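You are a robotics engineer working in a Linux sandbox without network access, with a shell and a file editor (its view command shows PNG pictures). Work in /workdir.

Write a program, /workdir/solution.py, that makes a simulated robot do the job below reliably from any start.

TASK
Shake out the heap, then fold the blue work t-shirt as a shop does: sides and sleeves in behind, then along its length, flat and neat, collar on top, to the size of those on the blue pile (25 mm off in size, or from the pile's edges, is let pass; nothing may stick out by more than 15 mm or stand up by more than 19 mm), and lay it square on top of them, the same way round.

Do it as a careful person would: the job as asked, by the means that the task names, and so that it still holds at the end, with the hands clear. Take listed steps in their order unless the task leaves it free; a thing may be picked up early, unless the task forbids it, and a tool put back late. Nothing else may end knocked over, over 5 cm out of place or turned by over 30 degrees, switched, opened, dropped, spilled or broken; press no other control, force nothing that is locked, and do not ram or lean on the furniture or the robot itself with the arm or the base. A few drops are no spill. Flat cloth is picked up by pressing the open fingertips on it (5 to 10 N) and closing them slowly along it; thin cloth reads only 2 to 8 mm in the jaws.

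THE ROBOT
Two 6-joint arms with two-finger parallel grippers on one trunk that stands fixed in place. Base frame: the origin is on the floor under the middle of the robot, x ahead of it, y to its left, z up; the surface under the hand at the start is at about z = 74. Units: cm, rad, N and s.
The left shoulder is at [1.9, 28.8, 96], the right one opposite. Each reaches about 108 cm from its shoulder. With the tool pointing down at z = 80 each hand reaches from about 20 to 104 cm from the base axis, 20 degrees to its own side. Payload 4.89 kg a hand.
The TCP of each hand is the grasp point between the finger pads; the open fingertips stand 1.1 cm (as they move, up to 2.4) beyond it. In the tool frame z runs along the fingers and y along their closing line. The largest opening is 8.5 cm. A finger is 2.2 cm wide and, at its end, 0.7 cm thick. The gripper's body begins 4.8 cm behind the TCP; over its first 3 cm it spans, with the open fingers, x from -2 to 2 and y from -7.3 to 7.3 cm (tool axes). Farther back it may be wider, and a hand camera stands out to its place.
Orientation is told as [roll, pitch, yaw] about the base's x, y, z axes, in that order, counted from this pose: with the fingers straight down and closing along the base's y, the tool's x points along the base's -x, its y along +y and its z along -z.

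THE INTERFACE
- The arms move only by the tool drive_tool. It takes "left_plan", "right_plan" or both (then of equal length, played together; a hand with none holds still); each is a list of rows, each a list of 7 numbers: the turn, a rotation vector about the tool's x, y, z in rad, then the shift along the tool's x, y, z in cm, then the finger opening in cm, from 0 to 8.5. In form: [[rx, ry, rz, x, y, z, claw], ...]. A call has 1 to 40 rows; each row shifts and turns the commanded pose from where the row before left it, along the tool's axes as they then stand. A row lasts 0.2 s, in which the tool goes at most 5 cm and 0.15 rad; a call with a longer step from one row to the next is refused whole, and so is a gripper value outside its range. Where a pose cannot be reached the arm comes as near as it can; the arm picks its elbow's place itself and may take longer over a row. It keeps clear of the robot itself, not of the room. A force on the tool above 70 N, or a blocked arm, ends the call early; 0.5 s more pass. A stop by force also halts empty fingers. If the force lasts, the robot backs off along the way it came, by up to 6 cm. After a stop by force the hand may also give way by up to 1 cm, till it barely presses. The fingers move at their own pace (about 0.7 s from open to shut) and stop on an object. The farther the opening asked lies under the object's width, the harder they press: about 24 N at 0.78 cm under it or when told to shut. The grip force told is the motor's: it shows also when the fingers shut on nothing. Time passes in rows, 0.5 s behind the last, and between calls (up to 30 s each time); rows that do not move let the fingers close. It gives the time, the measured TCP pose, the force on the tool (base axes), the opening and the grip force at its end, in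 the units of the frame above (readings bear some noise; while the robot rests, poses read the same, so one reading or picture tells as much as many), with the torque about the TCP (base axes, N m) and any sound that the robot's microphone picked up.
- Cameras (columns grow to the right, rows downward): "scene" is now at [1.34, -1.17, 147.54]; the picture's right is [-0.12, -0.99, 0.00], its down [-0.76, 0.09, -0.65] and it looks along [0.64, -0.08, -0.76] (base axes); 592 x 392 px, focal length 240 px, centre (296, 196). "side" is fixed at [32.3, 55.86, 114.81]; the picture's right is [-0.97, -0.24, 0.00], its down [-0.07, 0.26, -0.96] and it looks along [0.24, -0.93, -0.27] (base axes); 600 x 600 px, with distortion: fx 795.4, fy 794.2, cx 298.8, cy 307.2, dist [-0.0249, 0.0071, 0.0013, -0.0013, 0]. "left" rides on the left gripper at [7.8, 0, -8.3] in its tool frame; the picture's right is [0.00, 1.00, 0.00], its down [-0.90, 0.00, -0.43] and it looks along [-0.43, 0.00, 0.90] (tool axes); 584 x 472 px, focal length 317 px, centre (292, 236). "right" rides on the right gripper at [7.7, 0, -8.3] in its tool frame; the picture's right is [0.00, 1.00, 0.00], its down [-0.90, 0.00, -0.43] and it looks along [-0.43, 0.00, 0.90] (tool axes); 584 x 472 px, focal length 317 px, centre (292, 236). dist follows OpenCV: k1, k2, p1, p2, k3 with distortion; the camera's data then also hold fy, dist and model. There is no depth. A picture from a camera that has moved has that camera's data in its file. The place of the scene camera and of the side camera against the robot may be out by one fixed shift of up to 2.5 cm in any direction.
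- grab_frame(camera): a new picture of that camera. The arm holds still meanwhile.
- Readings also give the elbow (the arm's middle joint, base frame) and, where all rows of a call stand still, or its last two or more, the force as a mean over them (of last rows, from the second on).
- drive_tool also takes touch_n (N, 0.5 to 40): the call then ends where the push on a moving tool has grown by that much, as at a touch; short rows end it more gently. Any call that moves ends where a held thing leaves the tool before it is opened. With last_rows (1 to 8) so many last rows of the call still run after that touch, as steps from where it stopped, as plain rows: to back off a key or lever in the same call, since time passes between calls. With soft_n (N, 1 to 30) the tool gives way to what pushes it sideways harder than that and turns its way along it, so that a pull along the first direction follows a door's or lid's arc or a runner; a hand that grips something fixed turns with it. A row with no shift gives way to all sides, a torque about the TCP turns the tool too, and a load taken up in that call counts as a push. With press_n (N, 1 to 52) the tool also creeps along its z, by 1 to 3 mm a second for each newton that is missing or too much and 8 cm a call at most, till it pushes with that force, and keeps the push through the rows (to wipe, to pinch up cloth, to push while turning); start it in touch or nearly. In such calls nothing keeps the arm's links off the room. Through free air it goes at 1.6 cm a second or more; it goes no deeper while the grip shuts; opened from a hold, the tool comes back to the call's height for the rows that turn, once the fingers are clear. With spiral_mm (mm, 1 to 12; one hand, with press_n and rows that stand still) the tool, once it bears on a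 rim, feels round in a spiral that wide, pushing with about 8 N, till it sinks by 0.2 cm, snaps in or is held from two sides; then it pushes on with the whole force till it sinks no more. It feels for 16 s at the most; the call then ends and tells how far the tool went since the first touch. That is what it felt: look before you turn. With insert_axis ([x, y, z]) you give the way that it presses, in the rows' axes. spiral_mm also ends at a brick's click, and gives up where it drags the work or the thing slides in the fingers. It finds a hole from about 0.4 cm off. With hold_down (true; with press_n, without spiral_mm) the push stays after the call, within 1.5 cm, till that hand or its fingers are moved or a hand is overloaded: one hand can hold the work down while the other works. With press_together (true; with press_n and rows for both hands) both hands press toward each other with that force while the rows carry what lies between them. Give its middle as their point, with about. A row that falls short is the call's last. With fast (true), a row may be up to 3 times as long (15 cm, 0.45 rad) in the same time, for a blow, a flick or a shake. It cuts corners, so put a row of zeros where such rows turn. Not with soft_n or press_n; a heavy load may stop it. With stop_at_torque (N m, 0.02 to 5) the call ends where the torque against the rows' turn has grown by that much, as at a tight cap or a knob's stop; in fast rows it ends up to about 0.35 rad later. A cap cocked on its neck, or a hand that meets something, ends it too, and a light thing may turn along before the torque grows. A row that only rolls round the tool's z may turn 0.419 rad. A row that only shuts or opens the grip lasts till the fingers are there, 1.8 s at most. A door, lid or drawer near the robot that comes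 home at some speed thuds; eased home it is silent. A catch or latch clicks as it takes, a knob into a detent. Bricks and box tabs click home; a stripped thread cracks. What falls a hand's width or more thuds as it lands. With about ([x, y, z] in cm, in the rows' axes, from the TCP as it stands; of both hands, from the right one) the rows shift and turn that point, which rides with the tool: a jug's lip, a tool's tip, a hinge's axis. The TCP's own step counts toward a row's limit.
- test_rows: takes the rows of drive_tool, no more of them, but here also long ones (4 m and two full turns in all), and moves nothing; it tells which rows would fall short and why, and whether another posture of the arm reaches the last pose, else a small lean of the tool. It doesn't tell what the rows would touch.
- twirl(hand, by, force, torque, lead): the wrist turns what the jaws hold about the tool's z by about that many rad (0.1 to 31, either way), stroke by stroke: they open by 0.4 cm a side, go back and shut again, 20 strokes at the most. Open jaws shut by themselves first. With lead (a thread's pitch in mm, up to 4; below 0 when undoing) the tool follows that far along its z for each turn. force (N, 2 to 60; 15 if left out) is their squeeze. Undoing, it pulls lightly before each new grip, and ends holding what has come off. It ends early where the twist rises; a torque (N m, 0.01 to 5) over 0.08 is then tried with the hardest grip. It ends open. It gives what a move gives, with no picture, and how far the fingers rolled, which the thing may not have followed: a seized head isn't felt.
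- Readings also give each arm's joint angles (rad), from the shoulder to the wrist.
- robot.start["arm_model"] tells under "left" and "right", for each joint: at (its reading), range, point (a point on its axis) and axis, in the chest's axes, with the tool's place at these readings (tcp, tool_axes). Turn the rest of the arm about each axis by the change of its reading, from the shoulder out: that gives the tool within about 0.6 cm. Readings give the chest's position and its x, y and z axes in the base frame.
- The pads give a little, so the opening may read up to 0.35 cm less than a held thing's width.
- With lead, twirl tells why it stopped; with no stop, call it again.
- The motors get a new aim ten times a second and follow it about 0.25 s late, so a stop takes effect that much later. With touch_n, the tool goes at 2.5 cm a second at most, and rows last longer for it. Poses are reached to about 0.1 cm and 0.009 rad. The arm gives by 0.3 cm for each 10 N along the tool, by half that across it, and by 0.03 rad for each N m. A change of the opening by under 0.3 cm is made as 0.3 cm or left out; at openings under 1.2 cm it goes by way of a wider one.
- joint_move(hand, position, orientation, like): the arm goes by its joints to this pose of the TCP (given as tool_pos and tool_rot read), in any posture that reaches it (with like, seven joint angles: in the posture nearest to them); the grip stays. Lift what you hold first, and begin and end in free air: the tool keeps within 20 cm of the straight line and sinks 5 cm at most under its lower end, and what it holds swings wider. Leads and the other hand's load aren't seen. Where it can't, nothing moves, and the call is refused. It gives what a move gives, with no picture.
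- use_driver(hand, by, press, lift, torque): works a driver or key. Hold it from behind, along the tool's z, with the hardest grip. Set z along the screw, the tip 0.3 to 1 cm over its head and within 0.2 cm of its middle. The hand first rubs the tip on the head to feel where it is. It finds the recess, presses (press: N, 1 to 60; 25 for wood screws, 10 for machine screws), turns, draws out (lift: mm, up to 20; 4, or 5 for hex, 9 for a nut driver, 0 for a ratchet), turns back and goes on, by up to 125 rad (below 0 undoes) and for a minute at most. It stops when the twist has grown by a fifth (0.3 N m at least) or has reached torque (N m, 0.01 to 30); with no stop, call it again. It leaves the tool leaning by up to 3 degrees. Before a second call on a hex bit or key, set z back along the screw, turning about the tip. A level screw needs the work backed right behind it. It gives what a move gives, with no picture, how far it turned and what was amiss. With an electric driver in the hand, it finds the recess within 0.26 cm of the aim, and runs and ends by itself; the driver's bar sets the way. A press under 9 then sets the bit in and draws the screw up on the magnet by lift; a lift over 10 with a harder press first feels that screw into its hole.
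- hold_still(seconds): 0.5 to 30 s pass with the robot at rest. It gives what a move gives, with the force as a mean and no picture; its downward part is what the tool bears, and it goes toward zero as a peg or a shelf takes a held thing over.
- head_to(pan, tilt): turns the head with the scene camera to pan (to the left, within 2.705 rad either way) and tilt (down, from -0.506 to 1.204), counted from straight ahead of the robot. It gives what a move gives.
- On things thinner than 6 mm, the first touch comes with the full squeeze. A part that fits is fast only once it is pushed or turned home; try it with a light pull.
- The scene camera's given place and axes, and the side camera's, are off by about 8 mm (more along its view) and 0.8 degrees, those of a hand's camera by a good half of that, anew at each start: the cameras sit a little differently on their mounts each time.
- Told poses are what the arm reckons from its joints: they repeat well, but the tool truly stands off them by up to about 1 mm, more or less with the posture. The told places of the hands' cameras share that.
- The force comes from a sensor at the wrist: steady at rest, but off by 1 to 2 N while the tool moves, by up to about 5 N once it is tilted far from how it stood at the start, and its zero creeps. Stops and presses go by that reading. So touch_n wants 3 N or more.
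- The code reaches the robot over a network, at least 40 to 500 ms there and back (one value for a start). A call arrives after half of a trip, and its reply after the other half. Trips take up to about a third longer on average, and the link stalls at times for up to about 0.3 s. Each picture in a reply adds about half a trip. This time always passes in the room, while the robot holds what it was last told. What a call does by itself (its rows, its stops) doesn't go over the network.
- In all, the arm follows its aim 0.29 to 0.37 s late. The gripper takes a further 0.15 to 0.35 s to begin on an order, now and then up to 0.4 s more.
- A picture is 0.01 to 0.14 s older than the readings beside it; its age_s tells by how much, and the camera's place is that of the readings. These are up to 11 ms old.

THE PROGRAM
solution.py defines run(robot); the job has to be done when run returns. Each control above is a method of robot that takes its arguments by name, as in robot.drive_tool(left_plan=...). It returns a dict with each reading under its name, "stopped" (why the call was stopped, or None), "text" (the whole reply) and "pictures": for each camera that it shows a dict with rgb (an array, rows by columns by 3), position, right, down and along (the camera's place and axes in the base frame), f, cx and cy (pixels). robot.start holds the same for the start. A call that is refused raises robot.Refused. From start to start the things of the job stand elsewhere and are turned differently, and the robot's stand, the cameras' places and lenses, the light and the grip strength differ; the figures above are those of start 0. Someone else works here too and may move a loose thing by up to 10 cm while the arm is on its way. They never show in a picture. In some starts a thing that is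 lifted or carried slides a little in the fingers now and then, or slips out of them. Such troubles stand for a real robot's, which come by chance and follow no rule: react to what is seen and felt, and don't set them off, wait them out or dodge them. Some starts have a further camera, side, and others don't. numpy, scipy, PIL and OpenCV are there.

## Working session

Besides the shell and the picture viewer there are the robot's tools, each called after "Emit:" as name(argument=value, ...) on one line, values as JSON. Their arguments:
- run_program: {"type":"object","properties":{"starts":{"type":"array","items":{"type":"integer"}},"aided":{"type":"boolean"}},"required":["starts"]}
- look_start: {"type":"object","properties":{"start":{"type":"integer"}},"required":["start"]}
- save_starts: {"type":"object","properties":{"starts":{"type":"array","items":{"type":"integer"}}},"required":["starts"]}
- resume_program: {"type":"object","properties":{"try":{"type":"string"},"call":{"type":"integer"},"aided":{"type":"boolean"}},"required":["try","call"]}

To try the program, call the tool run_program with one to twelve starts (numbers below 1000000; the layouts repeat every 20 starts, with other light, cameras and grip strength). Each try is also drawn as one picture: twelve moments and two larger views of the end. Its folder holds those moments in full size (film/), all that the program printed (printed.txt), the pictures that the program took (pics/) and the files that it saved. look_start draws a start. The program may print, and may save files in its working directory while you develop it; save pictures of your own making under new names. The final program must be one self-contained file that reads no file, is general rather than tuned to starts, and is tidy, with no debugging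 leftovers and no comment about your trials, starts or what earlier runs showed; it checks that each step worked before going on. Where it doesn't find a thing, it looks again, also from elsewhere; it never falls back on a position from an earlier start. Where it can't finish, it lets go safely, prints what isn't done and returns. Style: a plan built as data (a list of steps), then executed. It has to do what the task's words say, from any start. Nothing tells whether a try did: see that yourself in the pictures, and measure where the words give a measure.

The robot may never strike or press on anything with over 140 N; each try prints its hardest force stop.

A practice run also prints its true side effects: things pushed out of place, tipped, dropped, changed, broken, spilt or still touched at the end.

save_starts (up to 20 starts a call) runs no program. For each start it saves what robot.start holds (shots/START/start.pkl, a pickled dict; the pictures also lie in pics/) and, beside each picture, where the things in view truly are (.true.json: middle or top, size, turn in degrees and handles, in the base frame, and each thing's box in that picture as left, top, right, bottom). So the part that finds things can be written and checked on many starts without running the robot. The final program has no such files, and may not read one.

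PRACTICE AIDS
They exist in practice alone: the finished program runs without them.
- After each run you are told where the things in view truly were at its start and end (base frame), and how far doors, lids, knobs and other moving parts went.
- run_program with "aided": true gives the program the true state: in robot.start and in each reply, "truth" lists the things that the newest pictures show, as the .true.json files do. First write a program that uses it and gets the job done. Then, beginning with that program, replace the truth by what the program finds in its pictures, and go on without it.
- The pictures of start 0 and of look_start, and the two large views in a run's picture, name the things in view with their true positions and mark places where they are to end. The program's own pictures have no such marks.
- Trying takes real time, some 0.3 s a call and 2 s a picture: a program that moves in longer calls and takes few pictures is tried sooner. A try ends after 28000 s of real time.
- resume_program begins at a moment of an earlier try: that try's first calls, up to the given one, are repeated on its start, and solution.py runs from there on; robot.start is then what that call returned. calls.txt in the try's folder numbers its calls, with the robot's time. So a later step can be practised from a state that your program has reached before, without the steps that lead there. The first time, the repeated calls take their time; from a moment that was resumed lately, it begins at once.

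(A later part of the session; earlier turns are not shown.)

View /workdir/tmp/a.png

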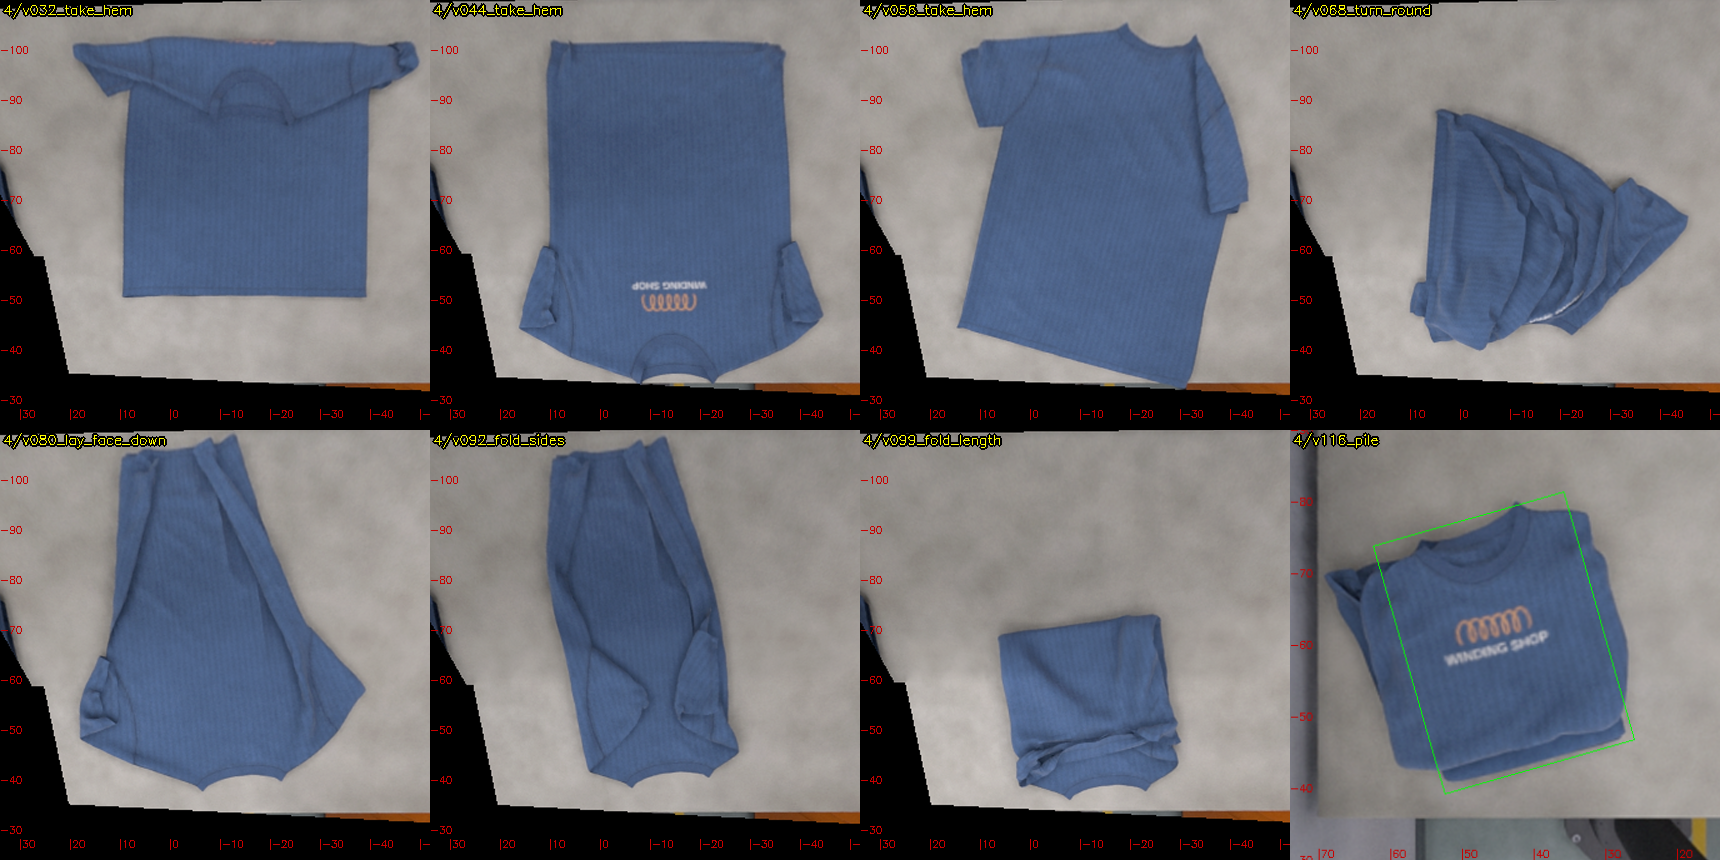

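```bash
cd /workdir; ls; ls runs; wc -l src/*.py; cat mk.sh; cat src/a_head.py
```

```text
dev
mk.sh
pics
runs
shots
solution.py
src
start0
tmp
002_start0
003_start0
003_start1
003_start11
003_start13
003_start15
003_start2
003_start3
003_start4
003_start5
003_start6
003_start7
003_start9
004_start0
004_start1
004_start11
004_start13
004_start15
004_start2
004_start3
004_start4
004_start5
004_start6
004_start7
004_start9
005_start0
006_start6
007_start4
008_start4
009_start4
010_start4
  253 src/a_head.py
  173 src/b_see.py
  421 src/c_job.py
  847 src/final.py
   73 src/hooks.py
 1767 total
#!/bin/bash
# usage: mk.sh [extra python lines for practice]
cd /workdir; cat src/a_head.py src/b_see.py src/c_job.py > src/final.py; cat src/final.py src/hooks.py > solution.py; for l in "$@"; do echo "$l" >> solution.py; done
"""Shakes out a heaped t-shirt, folds it to the size of the pile beside it and lays it on that pile.

Lengths are in cm and angles in rad, in the robot's base frame. On a shirt, "along" counts from the
collar's points toward the hem and "across" from the middle line.
"""
from dataclasses import dataclass
from itertools import combinations
from typing import Callable

import cv2
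import numpy as np
from scipy import ndimage, optimize
from scipy.spatial.transform import Rotation

HANDS = ('left', 'right')
SIDE = {'left': 1, 'right': -1}
OTHER = {'left': 'right', 'right': 'left'}
BENCH_Z = 74.0
BENCH_X = (33.0, 108.0)
BENCH_Y = (-54.0, 70.0)
FINGERTIP = 2.4                                 # beyond the TCP, with the jaws shut


class Setback(Exception):
    """A step has not come off; the message says what was seen or felt."""


def expect(condition, otherwise):
    if not condition:
        raise Setback(otherwise)


def size(v):
    return np.linalg.norm(v, axis=-1)


def unit(v):
    return np.asarray(v, float) / max(size(v), 1e-9)


def heading(angle):
    return np.array([np.cos(angle), np.sin(angle)])


def angle_of(v):
    return float(np.arctan2(v[1], v[0]))


def left_of(v):
    return np.array([-v[1], v[0]])


def nearest_angle(angle, middle, period=2 * np.pi):
    """The angle, give or take whole periods, that is nearest to middle."""
    return (angle - middle + period / 2) % period - period / 2 + middle


@dataclass
class Frame:
    """A place and a direction on the bench, with the length and width of what lies there."""
    origin: np.ndarray
    angle: float
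    length: float = 0.0
    width: float = 0.0

    @property
    def axes(self):
        return np.array([heading(self.angle), left_of(heading(self.angle))])

    def at(self, along, across=0.0):
        return self.origin + np.array([along, across]) @ self.axes

    def local(self, points):
        return (points - self.origin) @ self.axes.T

    def covers(self, points, margin=0.0):
        offsets = np.abs(self.local(points) - [self.length / 2, 0])
        return (offsets < np.array([self.length, self.width]) / 2 + margin).all(-1)


# ---------------------------------------------------------------- moving

DOWN = np.diag([-1.0, 1.0, -1.0])


def tool_axes(yaw, lean):
    """Tool axes for fingers turned by yaw, then tipped toward the horizontal vector lean."""
    return (Rotation.from_rotvec([lean[1], -lean[0], 0]) * Rotation.from_rotvec([0, 0, yaw])).as_matrix() @ DOWN


def arm_base(hand):
    return np.array([6.0, 42.0 * SIDE[hand]])


def arm_plane(hand, point, lean=(0, 0)):
    """The direction of the upright plane that an arm bends in, and how far out in it the wrist is."""
    wrist = np.asarray(point[:2]) - 24.2 * np.sin(size(lean)) * unit(lean) - arm_base(hand)
    aside = np.arcsin(min(13.3 / size(wrist), 1))
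    return angle_of(wrist) + SIDE[hand] * aside, size(wrist) * np.cos(aside)


def stretch(hand, point, lean):
    """The distance from shoulder to wrist that a tool pose asks of an arm (81.7 cm is a straight arm)."""
    tilt = size(lean)
    direction, radius = arm_plane(hand, point, lean)
    tipped = np.arctan2(np.sin(tilt) * unit(lean) @ heading(direction), np.cos(tilt))
    return np.hypot(radius - 10 * np.cos(tipped), point[2] - 96 + 24.2 * np.cos(tilt) - 10 * np.sin(tipped))


def lean_for(hand, point, wish=(0, 0)):
    """The lean nearest to wish that has a point in reach and keeps the wrist off the trunk and the walls."""
    out = np.asarray(point[:2]) - arm_base(hand)
    lean = np.array(wish, float)
    lean -= unit(out) * max(lean @ unit(out) - np.arcsin(np.clip((size(out) - 34) / 24.2, 0, 1)), 0)
    aside = point[1] * SIDE[hand] - (49 if hand == 'left' else 38)
    if aside > 0:
        lean[1] = SIDE[hand] * max(lean[1] * SIDE[hand], min(aside / 22, 0.8))
    if stretch(hand, point, lean) <= 78.5:
        return lean
    leans = np.linspace(lean, unit(out) * 1.2, 41)
    return leans[np.argmin([max(stretch(hand, point, each), 78.5) for each in leans])]


def within_reach(hand, point):
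    """The point, drawn toward the arm's base as far as it must be."""
    out = np.r_[unit(np.asarray(point[:2]) - arm_base(hand)), 0]
    for _ in range(3):
        point = point - out * max(stretch(hand, point, lean_for(hand, point)) - 80.8, 0)
    return point


def room_for(points):
    """How much room is left with each hand at its point on the bench; below 0 if they cannot both get there."""
    lines = [np.linspace(arm_base(h), points[h], 25) for h in HANDS]
    apart = size(lines[0][:, None] - lines[1][None]).min()
    return min(apart - 15, *(107 - size(points[h] - arm_base(h)) for h in HANDS))


def to(point=None, yaw=None, lean=None, claw=None, by=None):
    """One hand's aim. What is left out stays; at a new point the tool stands upright if it can."""
    return dict(point=point, yaw=yaw, lean=lean, claw=claw, by=by)


def parked(hand):
    return to([40, 46 if hand == 'left' else -38, 116], 0, claw=4)


def each(hands=HANDS, **aim):
    return {h: to(**aim) for h in hands}


class Arms:
    """Turns lists of waypoints into drive_tool rows. A waypoint is a dict: hand -> to(...), and
    optionally 'step' (cm a row) and 'rows' (at least so many)."""

    def __init__(self, robot):
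        self.robot, self.reading = robot, robot.start
        self.claw = {h: 0.0 if self.width(h) < 1.2 else min(self.width(h), 8.5) for h in HANDS}
        self.yaw = {h: 0.0 for h in HANDS}
        self.half_turn = {h: 0.0 for h in HANDS}
        self.mount_error = {h: np.zeros(6) for h in HANDS}

    def call(self, control, **arguments):
        reply = getattr(self.robot, control)(**arguments)
        if 'left_tool_pos' in reply:
            self.reading = reply
        return reply

    def picture(self, camera):
        return self.call('grab_frame', camera=camera)['pictures'][camera]

    def place(self, hand):
        return np.array(self.reading[hand + '_tool_pos'], float)

    def axes(self, hand):
        return Rotation.from_euler('xyz', self.reading[hand + '_tool_rot']).as_matrix() @ DOWN

    def width(self, hand):
        return self.reading[hand + '_grip_width']

    def holds(self, hand):
        return self.claw[hand] == 0 and self.width(hand) > 0.12

    def span(self):
        return size(self.place('left') - self.place('right'))

    def state(self, hand):
        """x, y, z, yaw, lean x, lean y, claw."""
        axes = self.axes(hand)
        lean = unit(axes[:2, 2]) * np.arccos(np.clip(-axes[2, 2], -1, 1))
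        upright = Rotation.from_rotvec([-lean[1], lean[0], 0]).as_matrix() @ axes
        return np.r_[self.place(hand), nearest_angle(angle_of(-upright[:2, 0]), self.yaw[hand]), lean, self.claw[hand]]

    def abreast(self, middle, z, span, angle=0.0, spin=np.pi / 2, **way):
        """A waypoint for both hands, side by side across angle. What they pinch trails behind them
        at spin 0, hangs at a quarter turn and lies ahead of them at a half turn, all without a twist."""
        line = Frame(np.asarray(middle, float), angle)
        return {**way, **{h: to([*line.at(0, SIDE[h] * span / 2), z], angle - SIDE[h] * spin + self.half_turn[h])
                          for h in HANDS}}

    @staticmethod
    def _aim(hand, state, aim):
        state = state.copy()
        if aim['point'] is not None:
            state[:3], state[4:6] = aim['point'], 0
        if aim['by'] is not None:
            state[:3] += aim['by']
        for key, where in (('yaw', 3), ('lean', slice(4, 6)), ('claw', 6)):
            if aim[key] is not None:
                state[where] = aim[key]
        if aim['point'] is not None or (aim['by'] is not None and size(aim['by']) > 1):
            state[:3] = within_reach(hand, state[:3])
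            state[4:6] = lean_for(hand, state[:3], state[4:6])
            middle = arm_plane(hand, state[:3], state[4:6])[0]
            state[3] = np.clip(state[3], middle - 2.95, middle + 2.95)
        return state

    def _rows(self, hand, track):
        point, axes, rows = self.place(hand), self.axes(hand), []
        for state in track:
            new = tool_axes(state[3], state[4:6])
            row = np.r_[Rotation.from_matrix(axes.T @ new).as_rotvec(), axes.T @ (state[:3] - point), state[6]]
            rows.append(row.tolist())
            point, axes = state[:3], new
        self.yaw[hand], self.claw[hand] = track[-1][3], float(track[-1][6])
        return rows

    def move(self, waypoints, **options):
        """Plays the waypoints, in fast rows unless options are given. Returns whether a touch ended it."""
        step, turn = (4.0, 0.12) if options else (11.0, 0.33)
        hands = [h for h in HANDS if any(h in way for way in waypoints)]
        now, track = {h: self.state(h) for h in hands}, {h: [] for h in hands}
        for way in waypoints:
            aim = {h: self._aim(h, now[h], way.get(h, to())) for h in hands}
            changes = np.array([aim[h] - now[h] for h in hands])
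            count = max(way.get('rows', 1), *size(changes[:, :3]) / way.get('step', step), *size(changes[:, 3:6]) / turn)
            for h in hands:
                states = np.linspace(now[h], aim[h], int(np.ceil(count - 1e-6)) + 1)[1:]
                states[:, 6] = aim[h][6]
                track[h] += list(states)
            now = aim
        for first in range(0, len(track[hands[0]]), 40):
            part = {h: track[h][first:first + 40] for h in hands}
            plans = {h + '_plan': self._rows(h, part[h]) for h in hands}
            stopped = self.call('drive_tool', **plans, **(options or dict(fast=True)))['stopped']
            if stopped and 'touch_n' in options:
                return True
            expect(not stopped, stopped)
            for h in hands:
                expect(options or size(self.place(h) - part[h][-1][:3]) < 4, f'the {h} hand fell short of its aim')
        return False
```

```bash
cd /workdir; cat src/b_see.py
```

```text
# ---------------------------------------------------------------- seeing

PIXELS = 4.0                                    # of the plan view, per cm
CORNER = np.array([16.0, -64.0])                # base x, y of the plan view's first pixel
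GRID = CORNER + np.stack(np.indices((392, 568)), -1) / PIXELS
NEAR_BENCH = (GRID > [BENCH_X[0] - 2, BENCH_Y[0] - 1]).all(-1) & (GRID < [BENCH_X[1] + 1, BENCH_Y[1]]).all(-1)
RIB_PITCH = 1.24
NECKLINE = np.array([(2.4, 0), (2.0, 4.0), (0.2, 7.9), (1.8, 9.7), (6.8, 21.0)])    # along, across


def resample(pictures, points):
    """What the pictures show at a grid of points in space, blended, and where any of them shows it."""
    total, weights = np.zeros(points.shape), np.zeros(points.shape[:2])
    for picture in pictures:
        rays = points - picture['position']
        depth = np.maximum(rays @ picture['along'], 1e-3)
        u = picture['cx'] + picture['f'] * (rays @ picture['right']) / depth
        v = picture['cy'] + picture['f'] * (rays @ picture['down']) / depth
        rgb = np.ascontiguousarray(picture['rgb'])
        margin = np.min([u, rgb.shape[1] - 1 - u, v, picture.get('last_row', rgb.shape[0] - 1) - v], 0)
        weight = np.clip(margin / 25, 0, 1) ** 2
        total += weight[..., None] * cv2.remap(rgb, u.astype('f'), v.astype('f'), cv2.INTER_LINEAR)
        weights += weight
    return (total / np.maximum(weights, 1e-9)[..., None]).astype('f'), weights > 0


def plan_view(pictures, z):
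    return resample(pictures, np.dstack([GRID, np.full(GRID.shape[:2], z)]))


def remounted(picture, error):
    """The picture with its camera shifted and turned along its own right, down and along axes."""
    axes = np.array([picture['right'], picture['down'], picture['along']]).T
    right, down, along = (axes @ Rotation.from_rotvec(error[3:6]).as_matrix()).T
    return {**picture, 'position': picture['position'] + axes @ error[:3], 'right': right, 'down': down, 'along': along}


def camera_aim(camera_point, tilt, yaw=0.0):
    """The aim that puts a hand's camera at a point, looking down and by tilt ahead."""
    lean = heading(yaw) * (tilt - 0.444)
    return to(np.asarray(camera_point) - tool_axes(yaw, lean) @ [7.8, 0, -8.3], yaw, lean, 8.5)


def hand_picture(arms, hand):
    """A hand camera's picture, marked to be used only above the fingertips."""
    picture = remounted(arms.picture(hand), arms.mount_error[hand])
    picture['last_row'] = picture['cy'] + 0.12 * picture['f']
    return picture


def look_down(arms, over, tilts=(-0.03, 0.66)):
    """Pictures from the left hand's camera, high over a point, with the right hand out of the way."""
    pictures = []
    for tilt in tilts:
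        arms.move([dict(left=camera_aim([*over, 126], tilt), right=parked('right'))])
        pictures.append(hand_picture(arms, 'left'))
    return pictures


def blue(view):
    red, green, blue_ = cv2.GaussianBlur(view, (0, 0), 0.8).transpose(2, 0, 1)
    return ((blue_ - red) / (blue_ + red + 12) > 0.17) & (green < 150)


def patches(mask):
    """A mask's separate patches with their holes filled, the largest first."""
    labels, count = ndimage.label(ndimage.binary_opening(mask, iterations=2))
    areas = np.bincount(labels.ravel(), minlength=count + 1)[1:]
    return [ndimage.binary_fill_holes(labels == 1 + k) for k in np.argsort(-areas)[:4] if areas[k] > 40 * PIXELS ** 2]


def area(mask):
    return mask.sum() / PIXELS ** 2


def polygon(mask, tolerance):
    """The corners of a mask's outline, counter-clockwise."""
    contours, _ = cv2.findContours(mask.astype('u1'), cv2.RETR_EXTERNAL, cv2.CHAIN_APPROX_NONE)
    corners = CORNER + cv2.approxPolyDP(max(contours, key=len), tolerance * PIXELS, True)[:, 0, ::-1] / PIXELS
    return corners if cv2.contourArea(corners.astype('f'), True) > 0 else corners[::-1]


def box_round(mask, angle=0.0, trim=0.6):
    """The snuggest rectangle round a mask, but for stray bits, lying roughly along angle."""
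    points, boxes = GRID[mask][::3], []
    for turn in angle + np.radians(np.arange(-40, 40, 0.5)):
        box = Frame(np.zeros(2), turn)
        low, high = np.percentile(box.local(points), [trim, 100 - trim], axis=0)
        length, width = (high - low) / (1 - trim / 50)
        boxes.append(Frame(box.at(*(low + high) / 2 - [length / 2, 0]), turn, length, width))
    return min(boxes, key=lambda box: box.length * box.width)


def fit_neck(mask, guess, half_width, turn):
    """Fits the line of collar and shoulders to a mask's outline. Returns its frame and mean misfit."""
    across = np.arange(-half_width, half_width + 0.1, 0.5)
    line = np.c_[np.interp(np.abs(across), NECKLINE[:, 1], NECKLINE[:, 0]), across]
    inside = (ndimage.distance_transform_edt(mask) - ndimage.distance_transform_edt(~mask)) / PIXELS

    def frame(shift):
        return Frame(guess.at(*shift[:2]), guess.angle + turn * shift[2])

    def misfit(shift):
        neck = frame(shift)
        return ndimage.map_coordinates(inside, ((neck.origin + line @ neck.axes - CORNER) * PIXELS).T, order=1)

    fits = [optimize.least_squares(misfit, [0, shift, 0], loss='soft_l1', f_scale=0.4, diff_step=1e-3, max_nfev=25)
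            for shift in (-6, -3, 0.1, 3, 6)]
    best = min(fits, key=lambda fit: fit.cost)
    return frame(best.x), np.abs(best.fun).mean()


def rib_directions(view, mask):
    """The knit's ribs run from collar to hem. Gives their direction, doubled, as a complex number up to 1."""
    def smooth(image, cm):
        return cv2.GaussianBlur(image.astype('f'), (0, 0), cm * PIXELS)

    inner = ndimage.binary_erosion(mask & blue(view), iterations=2)
    grey = np.log(view.sum(2) + 30)
    grey = np.clip(grey - smooth(grey * inner, 0.6) / (smooth(inner, 0.6) + 1e-3), -0.03, 0.03) * inner
    total, weights = 0, 1e-30
    for angle in np.radians(np.arange(0, 180, 10)):
        phase = (GRID @ left_of(heading(angle))).astype('f') * (2 * np.pi / RIB_PITCH)
        weight = (smooth(grey * np.cos(phase), 1.5) ** 2 + smooth(grey * np.sin(phase), 1.5) ** 2).astype(float) ** 2
        total, weights = total + weight * np.exp(2j * angle), weights + weight
    return total / weights * inner


def bite_at(mask, corner, depth=1.4):
    """Where to pinch a corner of the cloth."""
    cloth = GRID[mask]
    near = cloth[size(cloth - corner) < size(cloth - corner).min() + 6]
    close = near[size(near - corner) < size(near - corner).min() + 2.5]
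    tip = close[np.argmax(close @ (corner - near.mean(0)))]
    return tip + depth * unit(near[size(near - tip) < 4].mean(0) - tip)


def corner_pairs(view, mask, just_held):
    """Pairs of outline corners, best first, by how likely they are the hem's ends or the two sleeves:
    sharp corners on a line across the ribs, best of all with a straight edge of the hem's length between."""
    cloth, ribs = GRID[mask], rib_directions(view, mask)[mask]
    corners = polygon(mask, 1.3)
    sharpness = [1 - (size(cloth - corner) < 6).sum() / (np.pi * (6 * PIXELS) ** 2 / 2) for corner in corners]
    pairs = []
    for i, j in combinations([k for k, sharp in enumerate(sharpness) if sharp > 0.22], 2):
        ends = corners[[i, j]]
        length = size(ends[1] - ends[0])
        chord = Frame(ends[0], angle_of(ends[1] - ends[0]), length, 12)
        band = chord.covers(cloth)
        if length < 30 or band.sum() < 3 * length * PIXELS ** 2:
            continue
        crossing = -(ribs[band] * np.exp(-2j * chord.angle)).real.sum() / max(np.count_nonzero(ribs[band]), 1)
        bulge = min(np.abs(chord.local(part)[:, 1]).max() for part in (corners[i:j + 1], np.r_[corners[j:], corners[:i + 1]]))
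        hem = (crossing > 0.35) * np.clip(2 - bulge / 3, 0, 1) * np.clip(1.3 - abs(length - 47) / 12, 0, 1)
        again = just_held is not None and size(ends[:, None] - just_held[None]).min(1).max() < 12
        pairs.append((crossing + hem + min(sharpness[i], 0.5) + min(sharpness[j], 0.5) + length / 200 - 1.5 * again, ends))
    return sorted(pairs, key=lambda pair: -pair[0])


def edge(frame, mask, along, side):
    """How far out from the middle line the cloth reaches, on one side."""
    local = frame.local(GRID[mask])
    across = np.sort(side * local[np.abs(local[:, 0] - along) < 1, 1])
    return across[-4] if len(across) > 8 else 0.0


def far_end(frame, mask, across, half_width=1.5):
    """How far along the cloth reaches, in one lane."""
    local = frame.local(GRID[mask])
    along = np.sort(local[np.abs(local[:, 1] - across) < half_width, 0])
    return along[-int(4 * half_width)] if len(along) > 8 * half_width else 0.0
```

```bash
cd /workdir; cat src/c_job.py
```

```text
# ---------------------------------------------------------------- handling cloth

HANG_AT, HANG_Z = np.array([46.0, -2.0]), 150.0
THICK = 0.6                                     # jaws wider than this hold more than one corner


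@dataclass
class Job:
    """What the steps know and hand on to one another."""
    arms: Arms
    pile: Frame = None
    pile_z: float = BENCH_Z + 3
    shirt: Frame = None
    cloth: np.ndarray = None                    # where the shirt was last seen in the plan view
    just_held: np.ndarray = None
    print_seen: bool = False


def shirt_in(job, pictures, z=BENCH_Z + 0.4):
    """The plan view of some pictures, and the shirt's patch in it."""
    view, valid = plan_view(pictures, z)
    found = patches(blue(view) & valid & NEAR_BENCH & ~job.pile.covers(GRID, 2.5))
    expect(found, 'the shirt is not to be seen')
    return view, found[0]


def survey(job, z=BENCH_Z + 0.4):
    view, job.cloth = shirt_in(job, look_down(job.arms, (57, -9)), z)
    return view, job.cloth


def tips_at(point, z, lean=(0, 0), **aim):
    """The aim that puts the shut fingertips at a point."""
    tilt = size(lean)
    return to([*(point - unit(lean) * FINGERTIP * np.sin(tilt)), z + FINGERTIP * np.cos(tilt)], lean=lean, **aim)


def pinch(arms, grips, z=BENCH_Z, opening=4.0, force=7):
    """Presses the open fingertips on the cloth and closes them along it; grips is hand -> (point, yaw)."""
    aside, over, near, down, nudge = {}, {}, {}, {}, {}
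    for hand, (point, yaw) in grips.items():
        lean = lean_for(hand, [*point, z + 3])
        if size(lean) > 0.01:                   # both fingertips have to stay level with the bench
            radial = nearest_angle(angle_of(lean), yaw, np.pi)
            yaw = radial + np.clip(yaw - radial, -0.6, 0.6)
            lean = heading(yaw) * (lean @ lean) / (heading(yaw) @ lean)
        tilt = size(lean)
        low = tips_at(point + unit(lean) * min(3 * tilt, 1) * 0.8 * np.cos(tilt),
                      z + 0.4 - 0.75 * (opening / 7) ** 2 * np.cos(tilt) + 1.1 * np.sin(tilt), lean)['point']
        aside[hand] = to([min(point[0], 70), SIDE[hand] * max(SIDE[hand] * point[1], 16), z + 28], yaw, claw=opening)
        over[hand], near[hand], down[hand] = (to(np.add(low, [0, 0, up]), yaw, lean, opening) for up in (11, 2, 0))
        nudge[hand] = np.r_[0.12 * heading(yaw), 0]
    arms.move([aside] * (len(grips) - 1) + [over, near, {**down, 'rows': 2}])
    closing = [opening, opening, *np.linspace(opening, 1.2, 5)[1:]]
    arms.move([{h: to(by=nudge[h] * (-1) ** k, claw=claw) for h in grips} for k, claw in enumerate(closing)]
              + [each(grips, claw=0), each(grips)], press_n=force)
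    expect(all(arms.holds(h) for h in grips), 'a pinch has caught no cloth')


def pinch_pair(arms, points, body, **how):
    """Pinches an edge with both hands, closing along the line between them; body is a point on the rest."""
    angle = angle_of(-left_of(points['left'] - points['right']))
    spin = np.pi * ((body - points['left']) @ heading(angle) > 0)
    grips = {}
    for h in HANDS:
        yaw = angle - SIDE[h] * spin
        arms.half_turn[h] = SIDE[h] * np.pi * (abs(yaw - arm_plane(h, points[h])[0]) > 3.5)
        grips[h] = points[h], yaw + arms.half_turn[h]
    pinch(arms, grips, **how)


def pinch_tip(job, hand, cloth, anchor):
    """Pinches the tip of the cloth that lies farthest from anchor, after a close look at it."""
    def tip_of(mask):
        points = GRID[mask & (GRID[..., 0] > BENCH_X[0] + 1)]
        expect(len(points), 'the shirt hangs off the bench')
        return points[np.argmax(size(points - anchor))]

    rough = tip_of(cloth)
    job.arms.move([{hand: camera_aim([*rough, BENCH_Z + 30], 0.26)}])
    _, cloth = shirt_in(job, [hand_picture(job.arms, hand)], BENCH_Z + 0.7)
    tip = tip_of(cloth & (size(GRID - rough) < 11))
    job.arms.half_turn[hand] = 0.0
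    yaw = nearest_angle(angle_of(tip - anchor) + np.pi / 2, 0, np.pi)
    pinch(job.arms, {hand: (bite_at(cloth, tip, 1.8), yaw)}, opening=4.5)


def shaking(hands):
    return [each(hands, by=[0, 0, -14]), each(hands, by=[0, 0, 14])] * 2


def trail(arms, hand):
    """Shakes the shirt from one hand and draws it aside, so that its lowest tip trails on the bench."""
    start, end = (-23, 38) if hand == 'left' else (18, -42)
    arms.move([{hand: to(by=[0, 0, 8]), OTHER[hand]: to(by=[0, 0, 8], claw=4.5)},
               {hand: to([50, (arms.place(hand)[1] + start) / 2, 122], 0), OTHER[hand]: parked(OTHER[hand])},
               {hand: to([46, start, 158])}, *shaking([hand]), {'rows': 2},
               {hand: to([56, (start + end) / 2, 132]), 'step': 9}, {hand: to([62, end, 102]), 'step': 7}])


def hang(job):
    """Hangs the shirt taut between the hands and shakes it. Returns how far down it reaches, and
    whether it hangs open from the hem's corners."""
    arms = job.arms
    span = np.clip(arms.span() - 3, 24, 64)
    arms.move([each(by=[0, 0, 10]), arms.abreast(HANG_AT + [9, 0], 108, span), arms.abreast(HANG_AT, HANG_Z, span)])
    arms.move([{'step': 1, **{h: to(by=[0, SIDE[h] * (82 - span) / 2, 0]) for h in HANDS}}], touch_n=3.5)
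    span = arms.span() - 1.2
    arms.move([arms.abreast(HANG_AT, HANG_Z, span), *shaking(HANDS), {'rows': 3}])
    expect(all(arms.holds(h) for h in HANDS), 'the shirt has slipped from a hand')
    down, across = np.meshgrid(np.arange(12, 85, 1 / PIXELS), np.arange(-30, 19, 1 / PIXELS), indexing='ij')
    view, valid = resample([arms.picture('scene')],
                           np.dstack([np.full(down.shape, HANG_AT[0]), HANG_AT[1] + across, HANG_Z - FINGERTIP - down]))
    found = patches(blue(view) & valid)
    if not found:
        return 12.0, False
    cloth = found[0]
    depth = down[cloth].max()
    shoulders = [down[cloth & (np.abs(across - lane) < 2)].max(initial=0) for lane in (-16, 16)]
    body = cloth[(np.abs(across) < 17) & (down < 54) & valid].mean()
    job.print_seen = (cloth & ~blue(view) & (np.abs(across) < 12)).sum() > 8 * PIXELS ** 2
    return depth, 40 < span < 50 and 61 < depth < 74 and body > 0.97 and 54 < min(shoulders) and np.ptp(shoulders) < 6


def drag_on(arms, lane, span):
    """Waypoints that lower the hanging shirt before the bench and draw it on, the hands ending at lane's origin."""
    def way(x, z, **how):
        return arms.abreast(lane.at((x - lane.origin[0]) / np.cos(lane.angle)), z, span, lane.angle, **how)

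    before, end = BENCH_X[0] - 6, lane.origin[0]
    return [way(before, HANG_Z, step=8), {'rows': 2}, way(before, HANG_Z - 20), way(before + 18, BENCH_Z + 22, step=8),
            way(end - 15, BENCH_Z + 8, spin=0.4, step=8), way(end, BENCH_Z + 3.6, spin=0, step=5)]


def put_down(job, waypoints):
    """Plays the waypoints, lets go with both hands and notes where."""
    job.arms.move([*waypoints, each(claw=4.5), each(by=[0, 0, 12])])
    job.just_held = np.array([job.arms.place(h)[:2] for h in HANDS])
    job.arms.move([{h: parked(h) for h in HANDS}])


def spread(job, depth):
    """Lays the hanging shirt out on the bench."""
    span = job.arms.span()
    lane = Frame(np.array([np.clip(BENCH_X[0] + depth + 6, 84, 98), max(-13, span / 2 - 42)]), 0.0)
    put_down(job, drag_on(job.arms, lane, span))


def turn_in(hand, frame, along, across, crease, lean=0.0):
    """Waypoints that carry a pinched edge over a crease parallel to the middle line, and smooth it down."""
    side, reach = SIDE[hand], across - crease
    outward = side * left_of(heading(frame.angle))

    def way(out, up, lean=0.0):
        return {hand: tips_at(frame.at(along, side * (crease + out)), BENCH_Z + up, outward * lean), 'step': 5}

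    return [way(0.7 * reach, 0.3 * reach + 1), way(0, 0.55 * reach + 0.5, lean / 2), way(-reach, 1.8, lean),
            {hand: to(claw=3)}, {hand: to(by=[*(-3 * outward), 0]), 'rows': 2}, {hand: to(by=[0, 0, 9])}]


def collar_frame(mask, angle):
    """The frame of a shirt whose sides are folded in, from the collar along roughly angle; the collar's misfit."""
    box = box_round(mask, angle)
    neck, misfit = fit_neck(mask, Frame(box.at(-2), box.angle), box.width / 2 - 2, turn=0)
    start = box.local(neck.origin)[0]
    return Frame(box.at(start), box.angle, box.length - start, box.width), misfit


# ---------------------------------------------------------------- the steps

def see_pile(job, pictures):
    view, valid = plan_view(pictures, job.pile_z - 0.6)
    found = [(mask, box_round(mask, np.pi)) for mask in patches(blue(view) & valid & NEAR_BENCH)]
    found = [mask for mask, box in found if 600 < area(mask) > 0.9 * box.length * box.width and box.length < 50]
    return collar_frame(found[0], np.pi)[0] if found else None


def look_at_pile(job):
    """Measures the pile anew; it keeps the old measure while the shirt lies against the pile."""
    job.pile = see_pile(job, look_down(job.arms, job.pile.at(job.pile.length / 2), (0.02, 0.5))) or job.pile


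def calibrate(job):
    """Finds how the left hand's camera sits on its mount, from several views of the print on the pile."""
    pictures, spots = [], []
    for offset, tilt, yaw in (((0, 0, 46), 0.5, 0), ((0, 0, 46), 0.1, 0), ((0, -30, 46), 0.15, 0), ((0, -6, 24), 0.4, 0),
                              ((0, -6, 24), 0.1, -1.5), ((-12, -20, 44), -0.25, -1.5), ((6, -6, 44), 0.2, -2.6),
                              ((0, -4, 44), 0.3, -1.3)):
        job.arms.move([dict(left=camera_aim(np.r_[job.pile.at(job.pile.length / 2), job.pile_z] + offset, tilt, yaw))])
        picture = job.arms.picture('left')
        picture['last_row'] = picture['cy'] + 0.2 * picture['f']
        view, valid = plan_view([picture], job.pile_z)
        warm = np.clip((view[..., 0] - view[..., 2]) / (view.sum(2) + 30) + 0.03, 0, None) * job.pile.covers(GRID, -4)
        warm *= valid
        spot = (GRID * warm[..., None]).sum((0, 1)) / max(warm.sum(), 1e-9)
        if warm.sum() > 5 and valid[size(GRID - spot) < 8].all():
            pictures.append(picture)
            spots.append(np.r_[spot, job.pile_z])

    def pixel(picture, point):
        ray = point - picture['position']
        return np.array([ray @ picture['right'], ray @ picture['down']]) / (ray @ picture['along']) * picture['f']

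    def misfit(guess):
        errors = [pixel(remounted(p, guess), np.r_[guess[6:], job.pile_z]) - pixel(p, s) for p, s in zip(pictures, spots)]
        return np.r_[np.ravel(errors) / 0.5, guess[:6] / [0.5, 0.5, 0.8, 0.008, 0.008, 0.008]]

    if len(pictures) >= 4:
        job.arms.mount_error['left'] = optimize.least_squares(misfit, np.r_[np.zeros(6), spots[0][:2]]).x[:6]


def find_pile(job):
    arms, pictures, job.pile = job.arms, [], None
    arms.call('head_to', pan=0.0, tilt=0.8)
    for y in (40, 15, -15):
        pictures += look_down(arms, (57, y))
        job.pile = job.pile or see_pile(job, pictures[-2:])
        if job.pile:
            break
    expect(job.pile, 'the pile is not to be seen')
    arms.move([dict(left=tips_at(job.pile.at(job.pile.length / 2), BENCH_Z + 11, yaw=0, claw=0))])
    expect(arms.move([dict(left=to(by=[0, 0, -10]), step=1)], touch_n=3), 'the top of the pile is not to be felt')
    job.pile_z = arms.place('left')[2] - FINGERTIP
    arms.move([dict(left=to(by=[0, 0, 10], claw=4))])
    calibrate(job)
    look_at_pile(job)


def shake_out(job):
    """Goes from tip to lowest tip, hand to hand, till two far corners are held; then spreads the shirt."""
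    arms = job.arms
    _, cloth = survey(job)
    middle = GRID[cloth].mean(0)
    hand = 'left' if GRID[cloth][np.argmax(size(GRID[cloth] - middle)), 1] > 10 else 'right'
    if hand == 'right':
        arms.move([dict(left=parked('left'))])
    pinch_tip(job, hand, cloth, middle)
    for turn in range(4):
        trail(arms, hand)
        expect(arms.holds(hand), 'the shirt has slipped from the hand')
        thin, anchor = arms.width(hand) < THICK, arms.place(hand)[:2]
        _, cloth = shirt_in(job, [arms.picture('scene')])
        hand = OTHER[hand]
        pinch_tip(job, hand, cloth & (SIDE[hand] * (GRID[..., 1] - anchor[1]) > 24), anchor)
        if turn > 0 and thin:
            break
    spread(job, hang(job)[0])


def take_hem(job):
    """Takes up the likeliest pair of corners; if that is not the hem, spreading from it lays the hem bare."""
    for _ in range(3):
        view, cloth = survey(job)
        choices = []
        for score, ends in corner_pairs(view, cloth, job.just_held):
            ways = [dict(zip(HANDS, order)) for order in (ends, ends[::-1])]
            if score > 0.6 and max(map(room_for, ways)) > 0:
                choices.append(max(ways, key=room_for))
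        expect(choices, 'no pair of corners lies open')
        pinch_pair(job.arms, {h: bite_at(cloth, choices[0][h]) for h in HANDS}, GRID[cloth].mean(0))
        depth, by_hem = hang(job)
        if by_hem:
            return
        spread(job, depth)
    raise Setback('the hem has not come to hand')


def turn_round(job):
    """If the front faces the robot, lays the hem down pointing away from it and changes hands."""
    arms, span = job.arms, job.arms.span()
    if not job.print_seen:
        return
    put_down(job, [arms.abreast((50, -15), 134, span, 0.15), arms.abreast((56, -20), 106, span, 0.55, step=8),
                   arms.abreast((63, -14), 92, span, 1.25, 1.0, step=7), arms.abreast((64, 3), 77.6, span, np.pi / 2, 0, step=6)])
    _, cloth = survey(job)
    corners = {h: bite_at(cloth, held + [0, 3] + 3 * unit(held - job.just_held.mean(0)))
               for h, held in zip(HANDS, job.just_held[::-1])}
    pinch_pair(arms, corners, GRID[cloth].mean(0))
    expect(hang(job)[1], 'the shirt does not hang open from its hem')
    expect(not job.print_seen, 'the front still faces the robot')


def lay_face_down(job):
    """Lays the shirt beside the pile, collar near, and turns the hem's corners in before letting them go."""
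    arms, span, half = job.arms, job.arms.span(), job.pile.width / 2 + 0.4
    beside = GRID[job.pile.covers(GRID) & (np.abs(GRID[..., 0] - BENCH_X[0] - 20) < 8)][:, 1].min() - 37
    lane = Frame(np.array([BENCH_X[0] + 67, -4.0]), np.arctan2(-4 - beside, 47))
    waypoints = drag_on(arms, lane, span)
    for hand in HANDS:
        waypoints += turn_in(hand, lane, 1.0, span / 2, half + 0.4)
        waypoints += [{hand: to([*lane.at(-12, SIDE[hand] * 26), BENCH_Z + 18])}]
    arms.move(waypoints)
    job.just_held = None
    view, cloth = survey(job)
    neck, misfit = fit_neck(cloth, Frame(lane.at(lane.local(GRID[cloth])[:, 0].min()), lane.angle), 18, turn=1)
    end = far_end(lane, cloth, 0, 6) - 2.5
    hem = lane.at(end, (edge(lane, cloth, end, 1) - edge(lane, cloth, end, -1)) / 2)
    job.shirt = Frame(neck.origin, angle_of(hem - neck.origin), size(hem - neck.origin) + 2.5)
    expect(misfit < 0.8 and job.shirt.length > 64, 'the shirt does not lie flat')
    expect((~blue(view) & ndimage.binary_erosion(cloth, iterations=8)).sum() < 8 * PIXELS ** 2, 'the shirt lies face up')


def fold_sides(job):
    """Carries each sleeve over the back, which takes the whole side with it."""
    arms, shirt, half = job.arms, job.shirt, job.pile.width / 2 + 0.4
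    for hand in HANDS:
        along = 3 + max(range(12, 20), key=lambda along: edge(shirt, job.cloth, along, SIDE[hand]))
        across = edge(shirt, job.cloth, along, SIDE[hand]) - 1.4
        arms.move([{OTHER[hand]: parked(OTHER[hand])}])
        pinch(arms, {hand: (shirt.at(along, SIDE[hand] * across), shirt.angle)}, opening=3.5)
        arms.move(turn_in(hand, shirt, along, across, half + 0.9, lean=0.5))
    _, cloth = survey(job, BENCH_Z + 0.9)
    job.shirt, misfit = collar_frame(cloth, shirt.angle)
    expect(misfit < 1.0 and abs(job.shirt.width - job.pile.width) < 2.5, 'the sides have not folded in evenly')


def fold_length(job):
    """Carries the hem up to the shoulders."""
    arms, shirt, cloth = job.arms, job.shirt, job.cloth
    across = {h: SIDE[h] * (edge(shirt, cloth, shirt.length - 2.5, SIDE[h]) - 1.9) for h in HANDS}
    points = {h: shirt.at(far_end(shirt, cloth, across[h]) - 1.0, across[h]) for h in HANDS}
    pinch_pair(arms, points, shirt.origin, z=BENCH_Z + 0.2, opening=4.5)
    span, start, end = size(points['left'] - points['right']), shirt.length - 1, 6.5

    def way(part, up, spin):
        return arms.abreast(shirt.at(start + (end - start) * part), BENCH_Z + FINGERTIP + up, span, shirt.angle,
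                            spin * np.pi, step=6)

    outward = {h: to(by=[*(2.5 * SIDE[h] * left_of(heading(shirt.angle))), 0.3]) for h in HANDS}
    arms.move([way(0.06, 5, 0.12), way(0.35, 17, 0.45), way(0.6, 17, 0.65), way(0.92, 4.5, 1), way(1, 1.6, 1),
               each(claw=4.5), {**outward, 'rows': 2}, each(by=[0, 0, 10])])
    _, cloth = survey(job, BENCH_Z + 1.3)
    job.shirt, misfit = collar_frame(cloth, shirt.angle)
    expect(abs(job.shirt.length - job.pile.length) < 3 and abs(job.shirt.width - job.pile.width) < 3,
           'the folded shirt is not the size of the pile')


def lay_on_pile(job):
    """Takes all layers at the shoulders, swings the folded shirt face up and lays it on the pile."""
    arms, shirt, along = job.arms, job.shirt, 6.8
    look_at_pile(job)
    pile, drop, top = job.pile, shirt.length - along, job.pile_z + FINGERTIP
    points = {h: shirt.at(along, SIDE[h] * (edge(shirt, job.cloth, along + 1, SIDE[h]) - 2.0)) for h in HANDS}
    pinch_pair(arms, points, shirt.at(shirt.length), z=BENCH_Z + 0.6, opening=6, force=9)
    span, end = size(points['left'] - points['right']), along + (pile.length - shirt.length) / 2

    def lift(along, z, spin=0.5):
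        return arms.abreast(shirt.at(along), z, span, shirt.angle, spin * np.pi, step=6)

    def lay(along, up, spin=0.5, step=4):
        way = arms.abreast(pile.at(along), top + up, span, nearest_angle(pile.angle + np.pi, 0), spin * np.pi, step=step)
        way['right']['lean'] = (0, 0.4)         # keeps its wrist away from the left arm
        return way

    arms.move([lift(along + 2, BENCH_Z + 8, 0.85), lift(along + 12, BENCH_Z + 21, 0.65),
               lift(shirt.length - 6, BENCH_Z + drop + 1), lift(shirt.length - 6, top + drop + 5),
               lay(end + drop + 1, drop + 4, step=7), {'rows': 3}])
    arms.move([lay(end + drop + 0.5, drop - 1), lay(end + 0.6 * drop, 0.75 * drop), lay(end + 0.25 * drop, 0.38 * drop, 0.25),
               lay(end + 2, 4, 0), lay(end, 1.3, 0, step=2)])
    outward = {h: to(by=[*(-3 * SIDE[h] * left_of(heading(pile.angle))), 0.4]) for h in HANDS}
    arms.move([each(claw=4.5), {**outward, 'rows': 2}, each(by=[-3, 0, 12])])
    look_down(arms, pile.at(pile.length / 2), (0.02, 0.5))


def let_go(job):
    """Sets down whatever is held in the middle of the bench, and takes the hands clear."""
    arms = job.arms
    holding = [h for h in HANDS if arms.holds(h)]
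    half = min(arms.span() / 2, 20) if len(holding) == 2 else 0
    free = {h: parked(h) for h in HANDS if h not in holding}
    moves = [[{h: to(by=[0, 0, 6 * (arms.place(h)[2] < 130)]) for h in HANDS}, free]]
    if holding:
        moves += [[{h: to([x, SIDE[h] * half - 12, z], 0) for h in holding} for x, z in ((48, 145), (56, 115), (74, 82))]]
    for waypoints in moves + [[each(claw=4.5), each(holding, by=[0, 0, 12])], [{h: parked(h) for h in HANDS}]]:
        try:
            arms.move(waypoints)
        except (Setback, arms.robot.Refused):
            continue
    job.just_held = None


# ---------------------------------------------------------------- the plan

@dataclass
class Step:
    name: str
    do: Callable
    back_to: str                                # where to go on if the step does not come off


PLAN = [
    Step('find the pile', find_pile, back_to='find the pile'),
    Step('shake out the heap', shake_out, back_to='shake out the heap'),
    Step('take up the hem', take_hem, back_to='shake out the heap'),
    Step('turn the back to the robot', turn_round, back_to='take up the hem'),
    Step('lay the shirt face down', lay_face_down, back_to='take up the hem'),
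    Step('fold in the sides and sleeves', fold_sides, back_to='shake out the heap'),
    Step('fold along the length', fold_length, back_to='shake out the heap'),
    Step('lay the shirt on the pile', lay_on_pile, back_to='shake out the heap'),
]
MOST_SETBACKS = 12


def run(robot):
    job, names = Job(Arms(robot)), [step.name for step in PLAN]
    index = setbacks = 0
    while index < len(PLAN):
        step = PLAN[index]
        try:
            step.do(job)
            index += 1
        except (Setback, robot.Refused) as reason:
            print(f'Could not {step.name}: {reason}')
            let_go(job)
            setbacks += 1
            if setbacks > MOST_SETBACKS:
                print('Not done:', '; '.join(names[index:]))
                return
            index = names.index(step.back_to)
    job.arms.move([{h: parked(h) for h in HANDS}])
    print('The shirt lies folded on the pile.')
```

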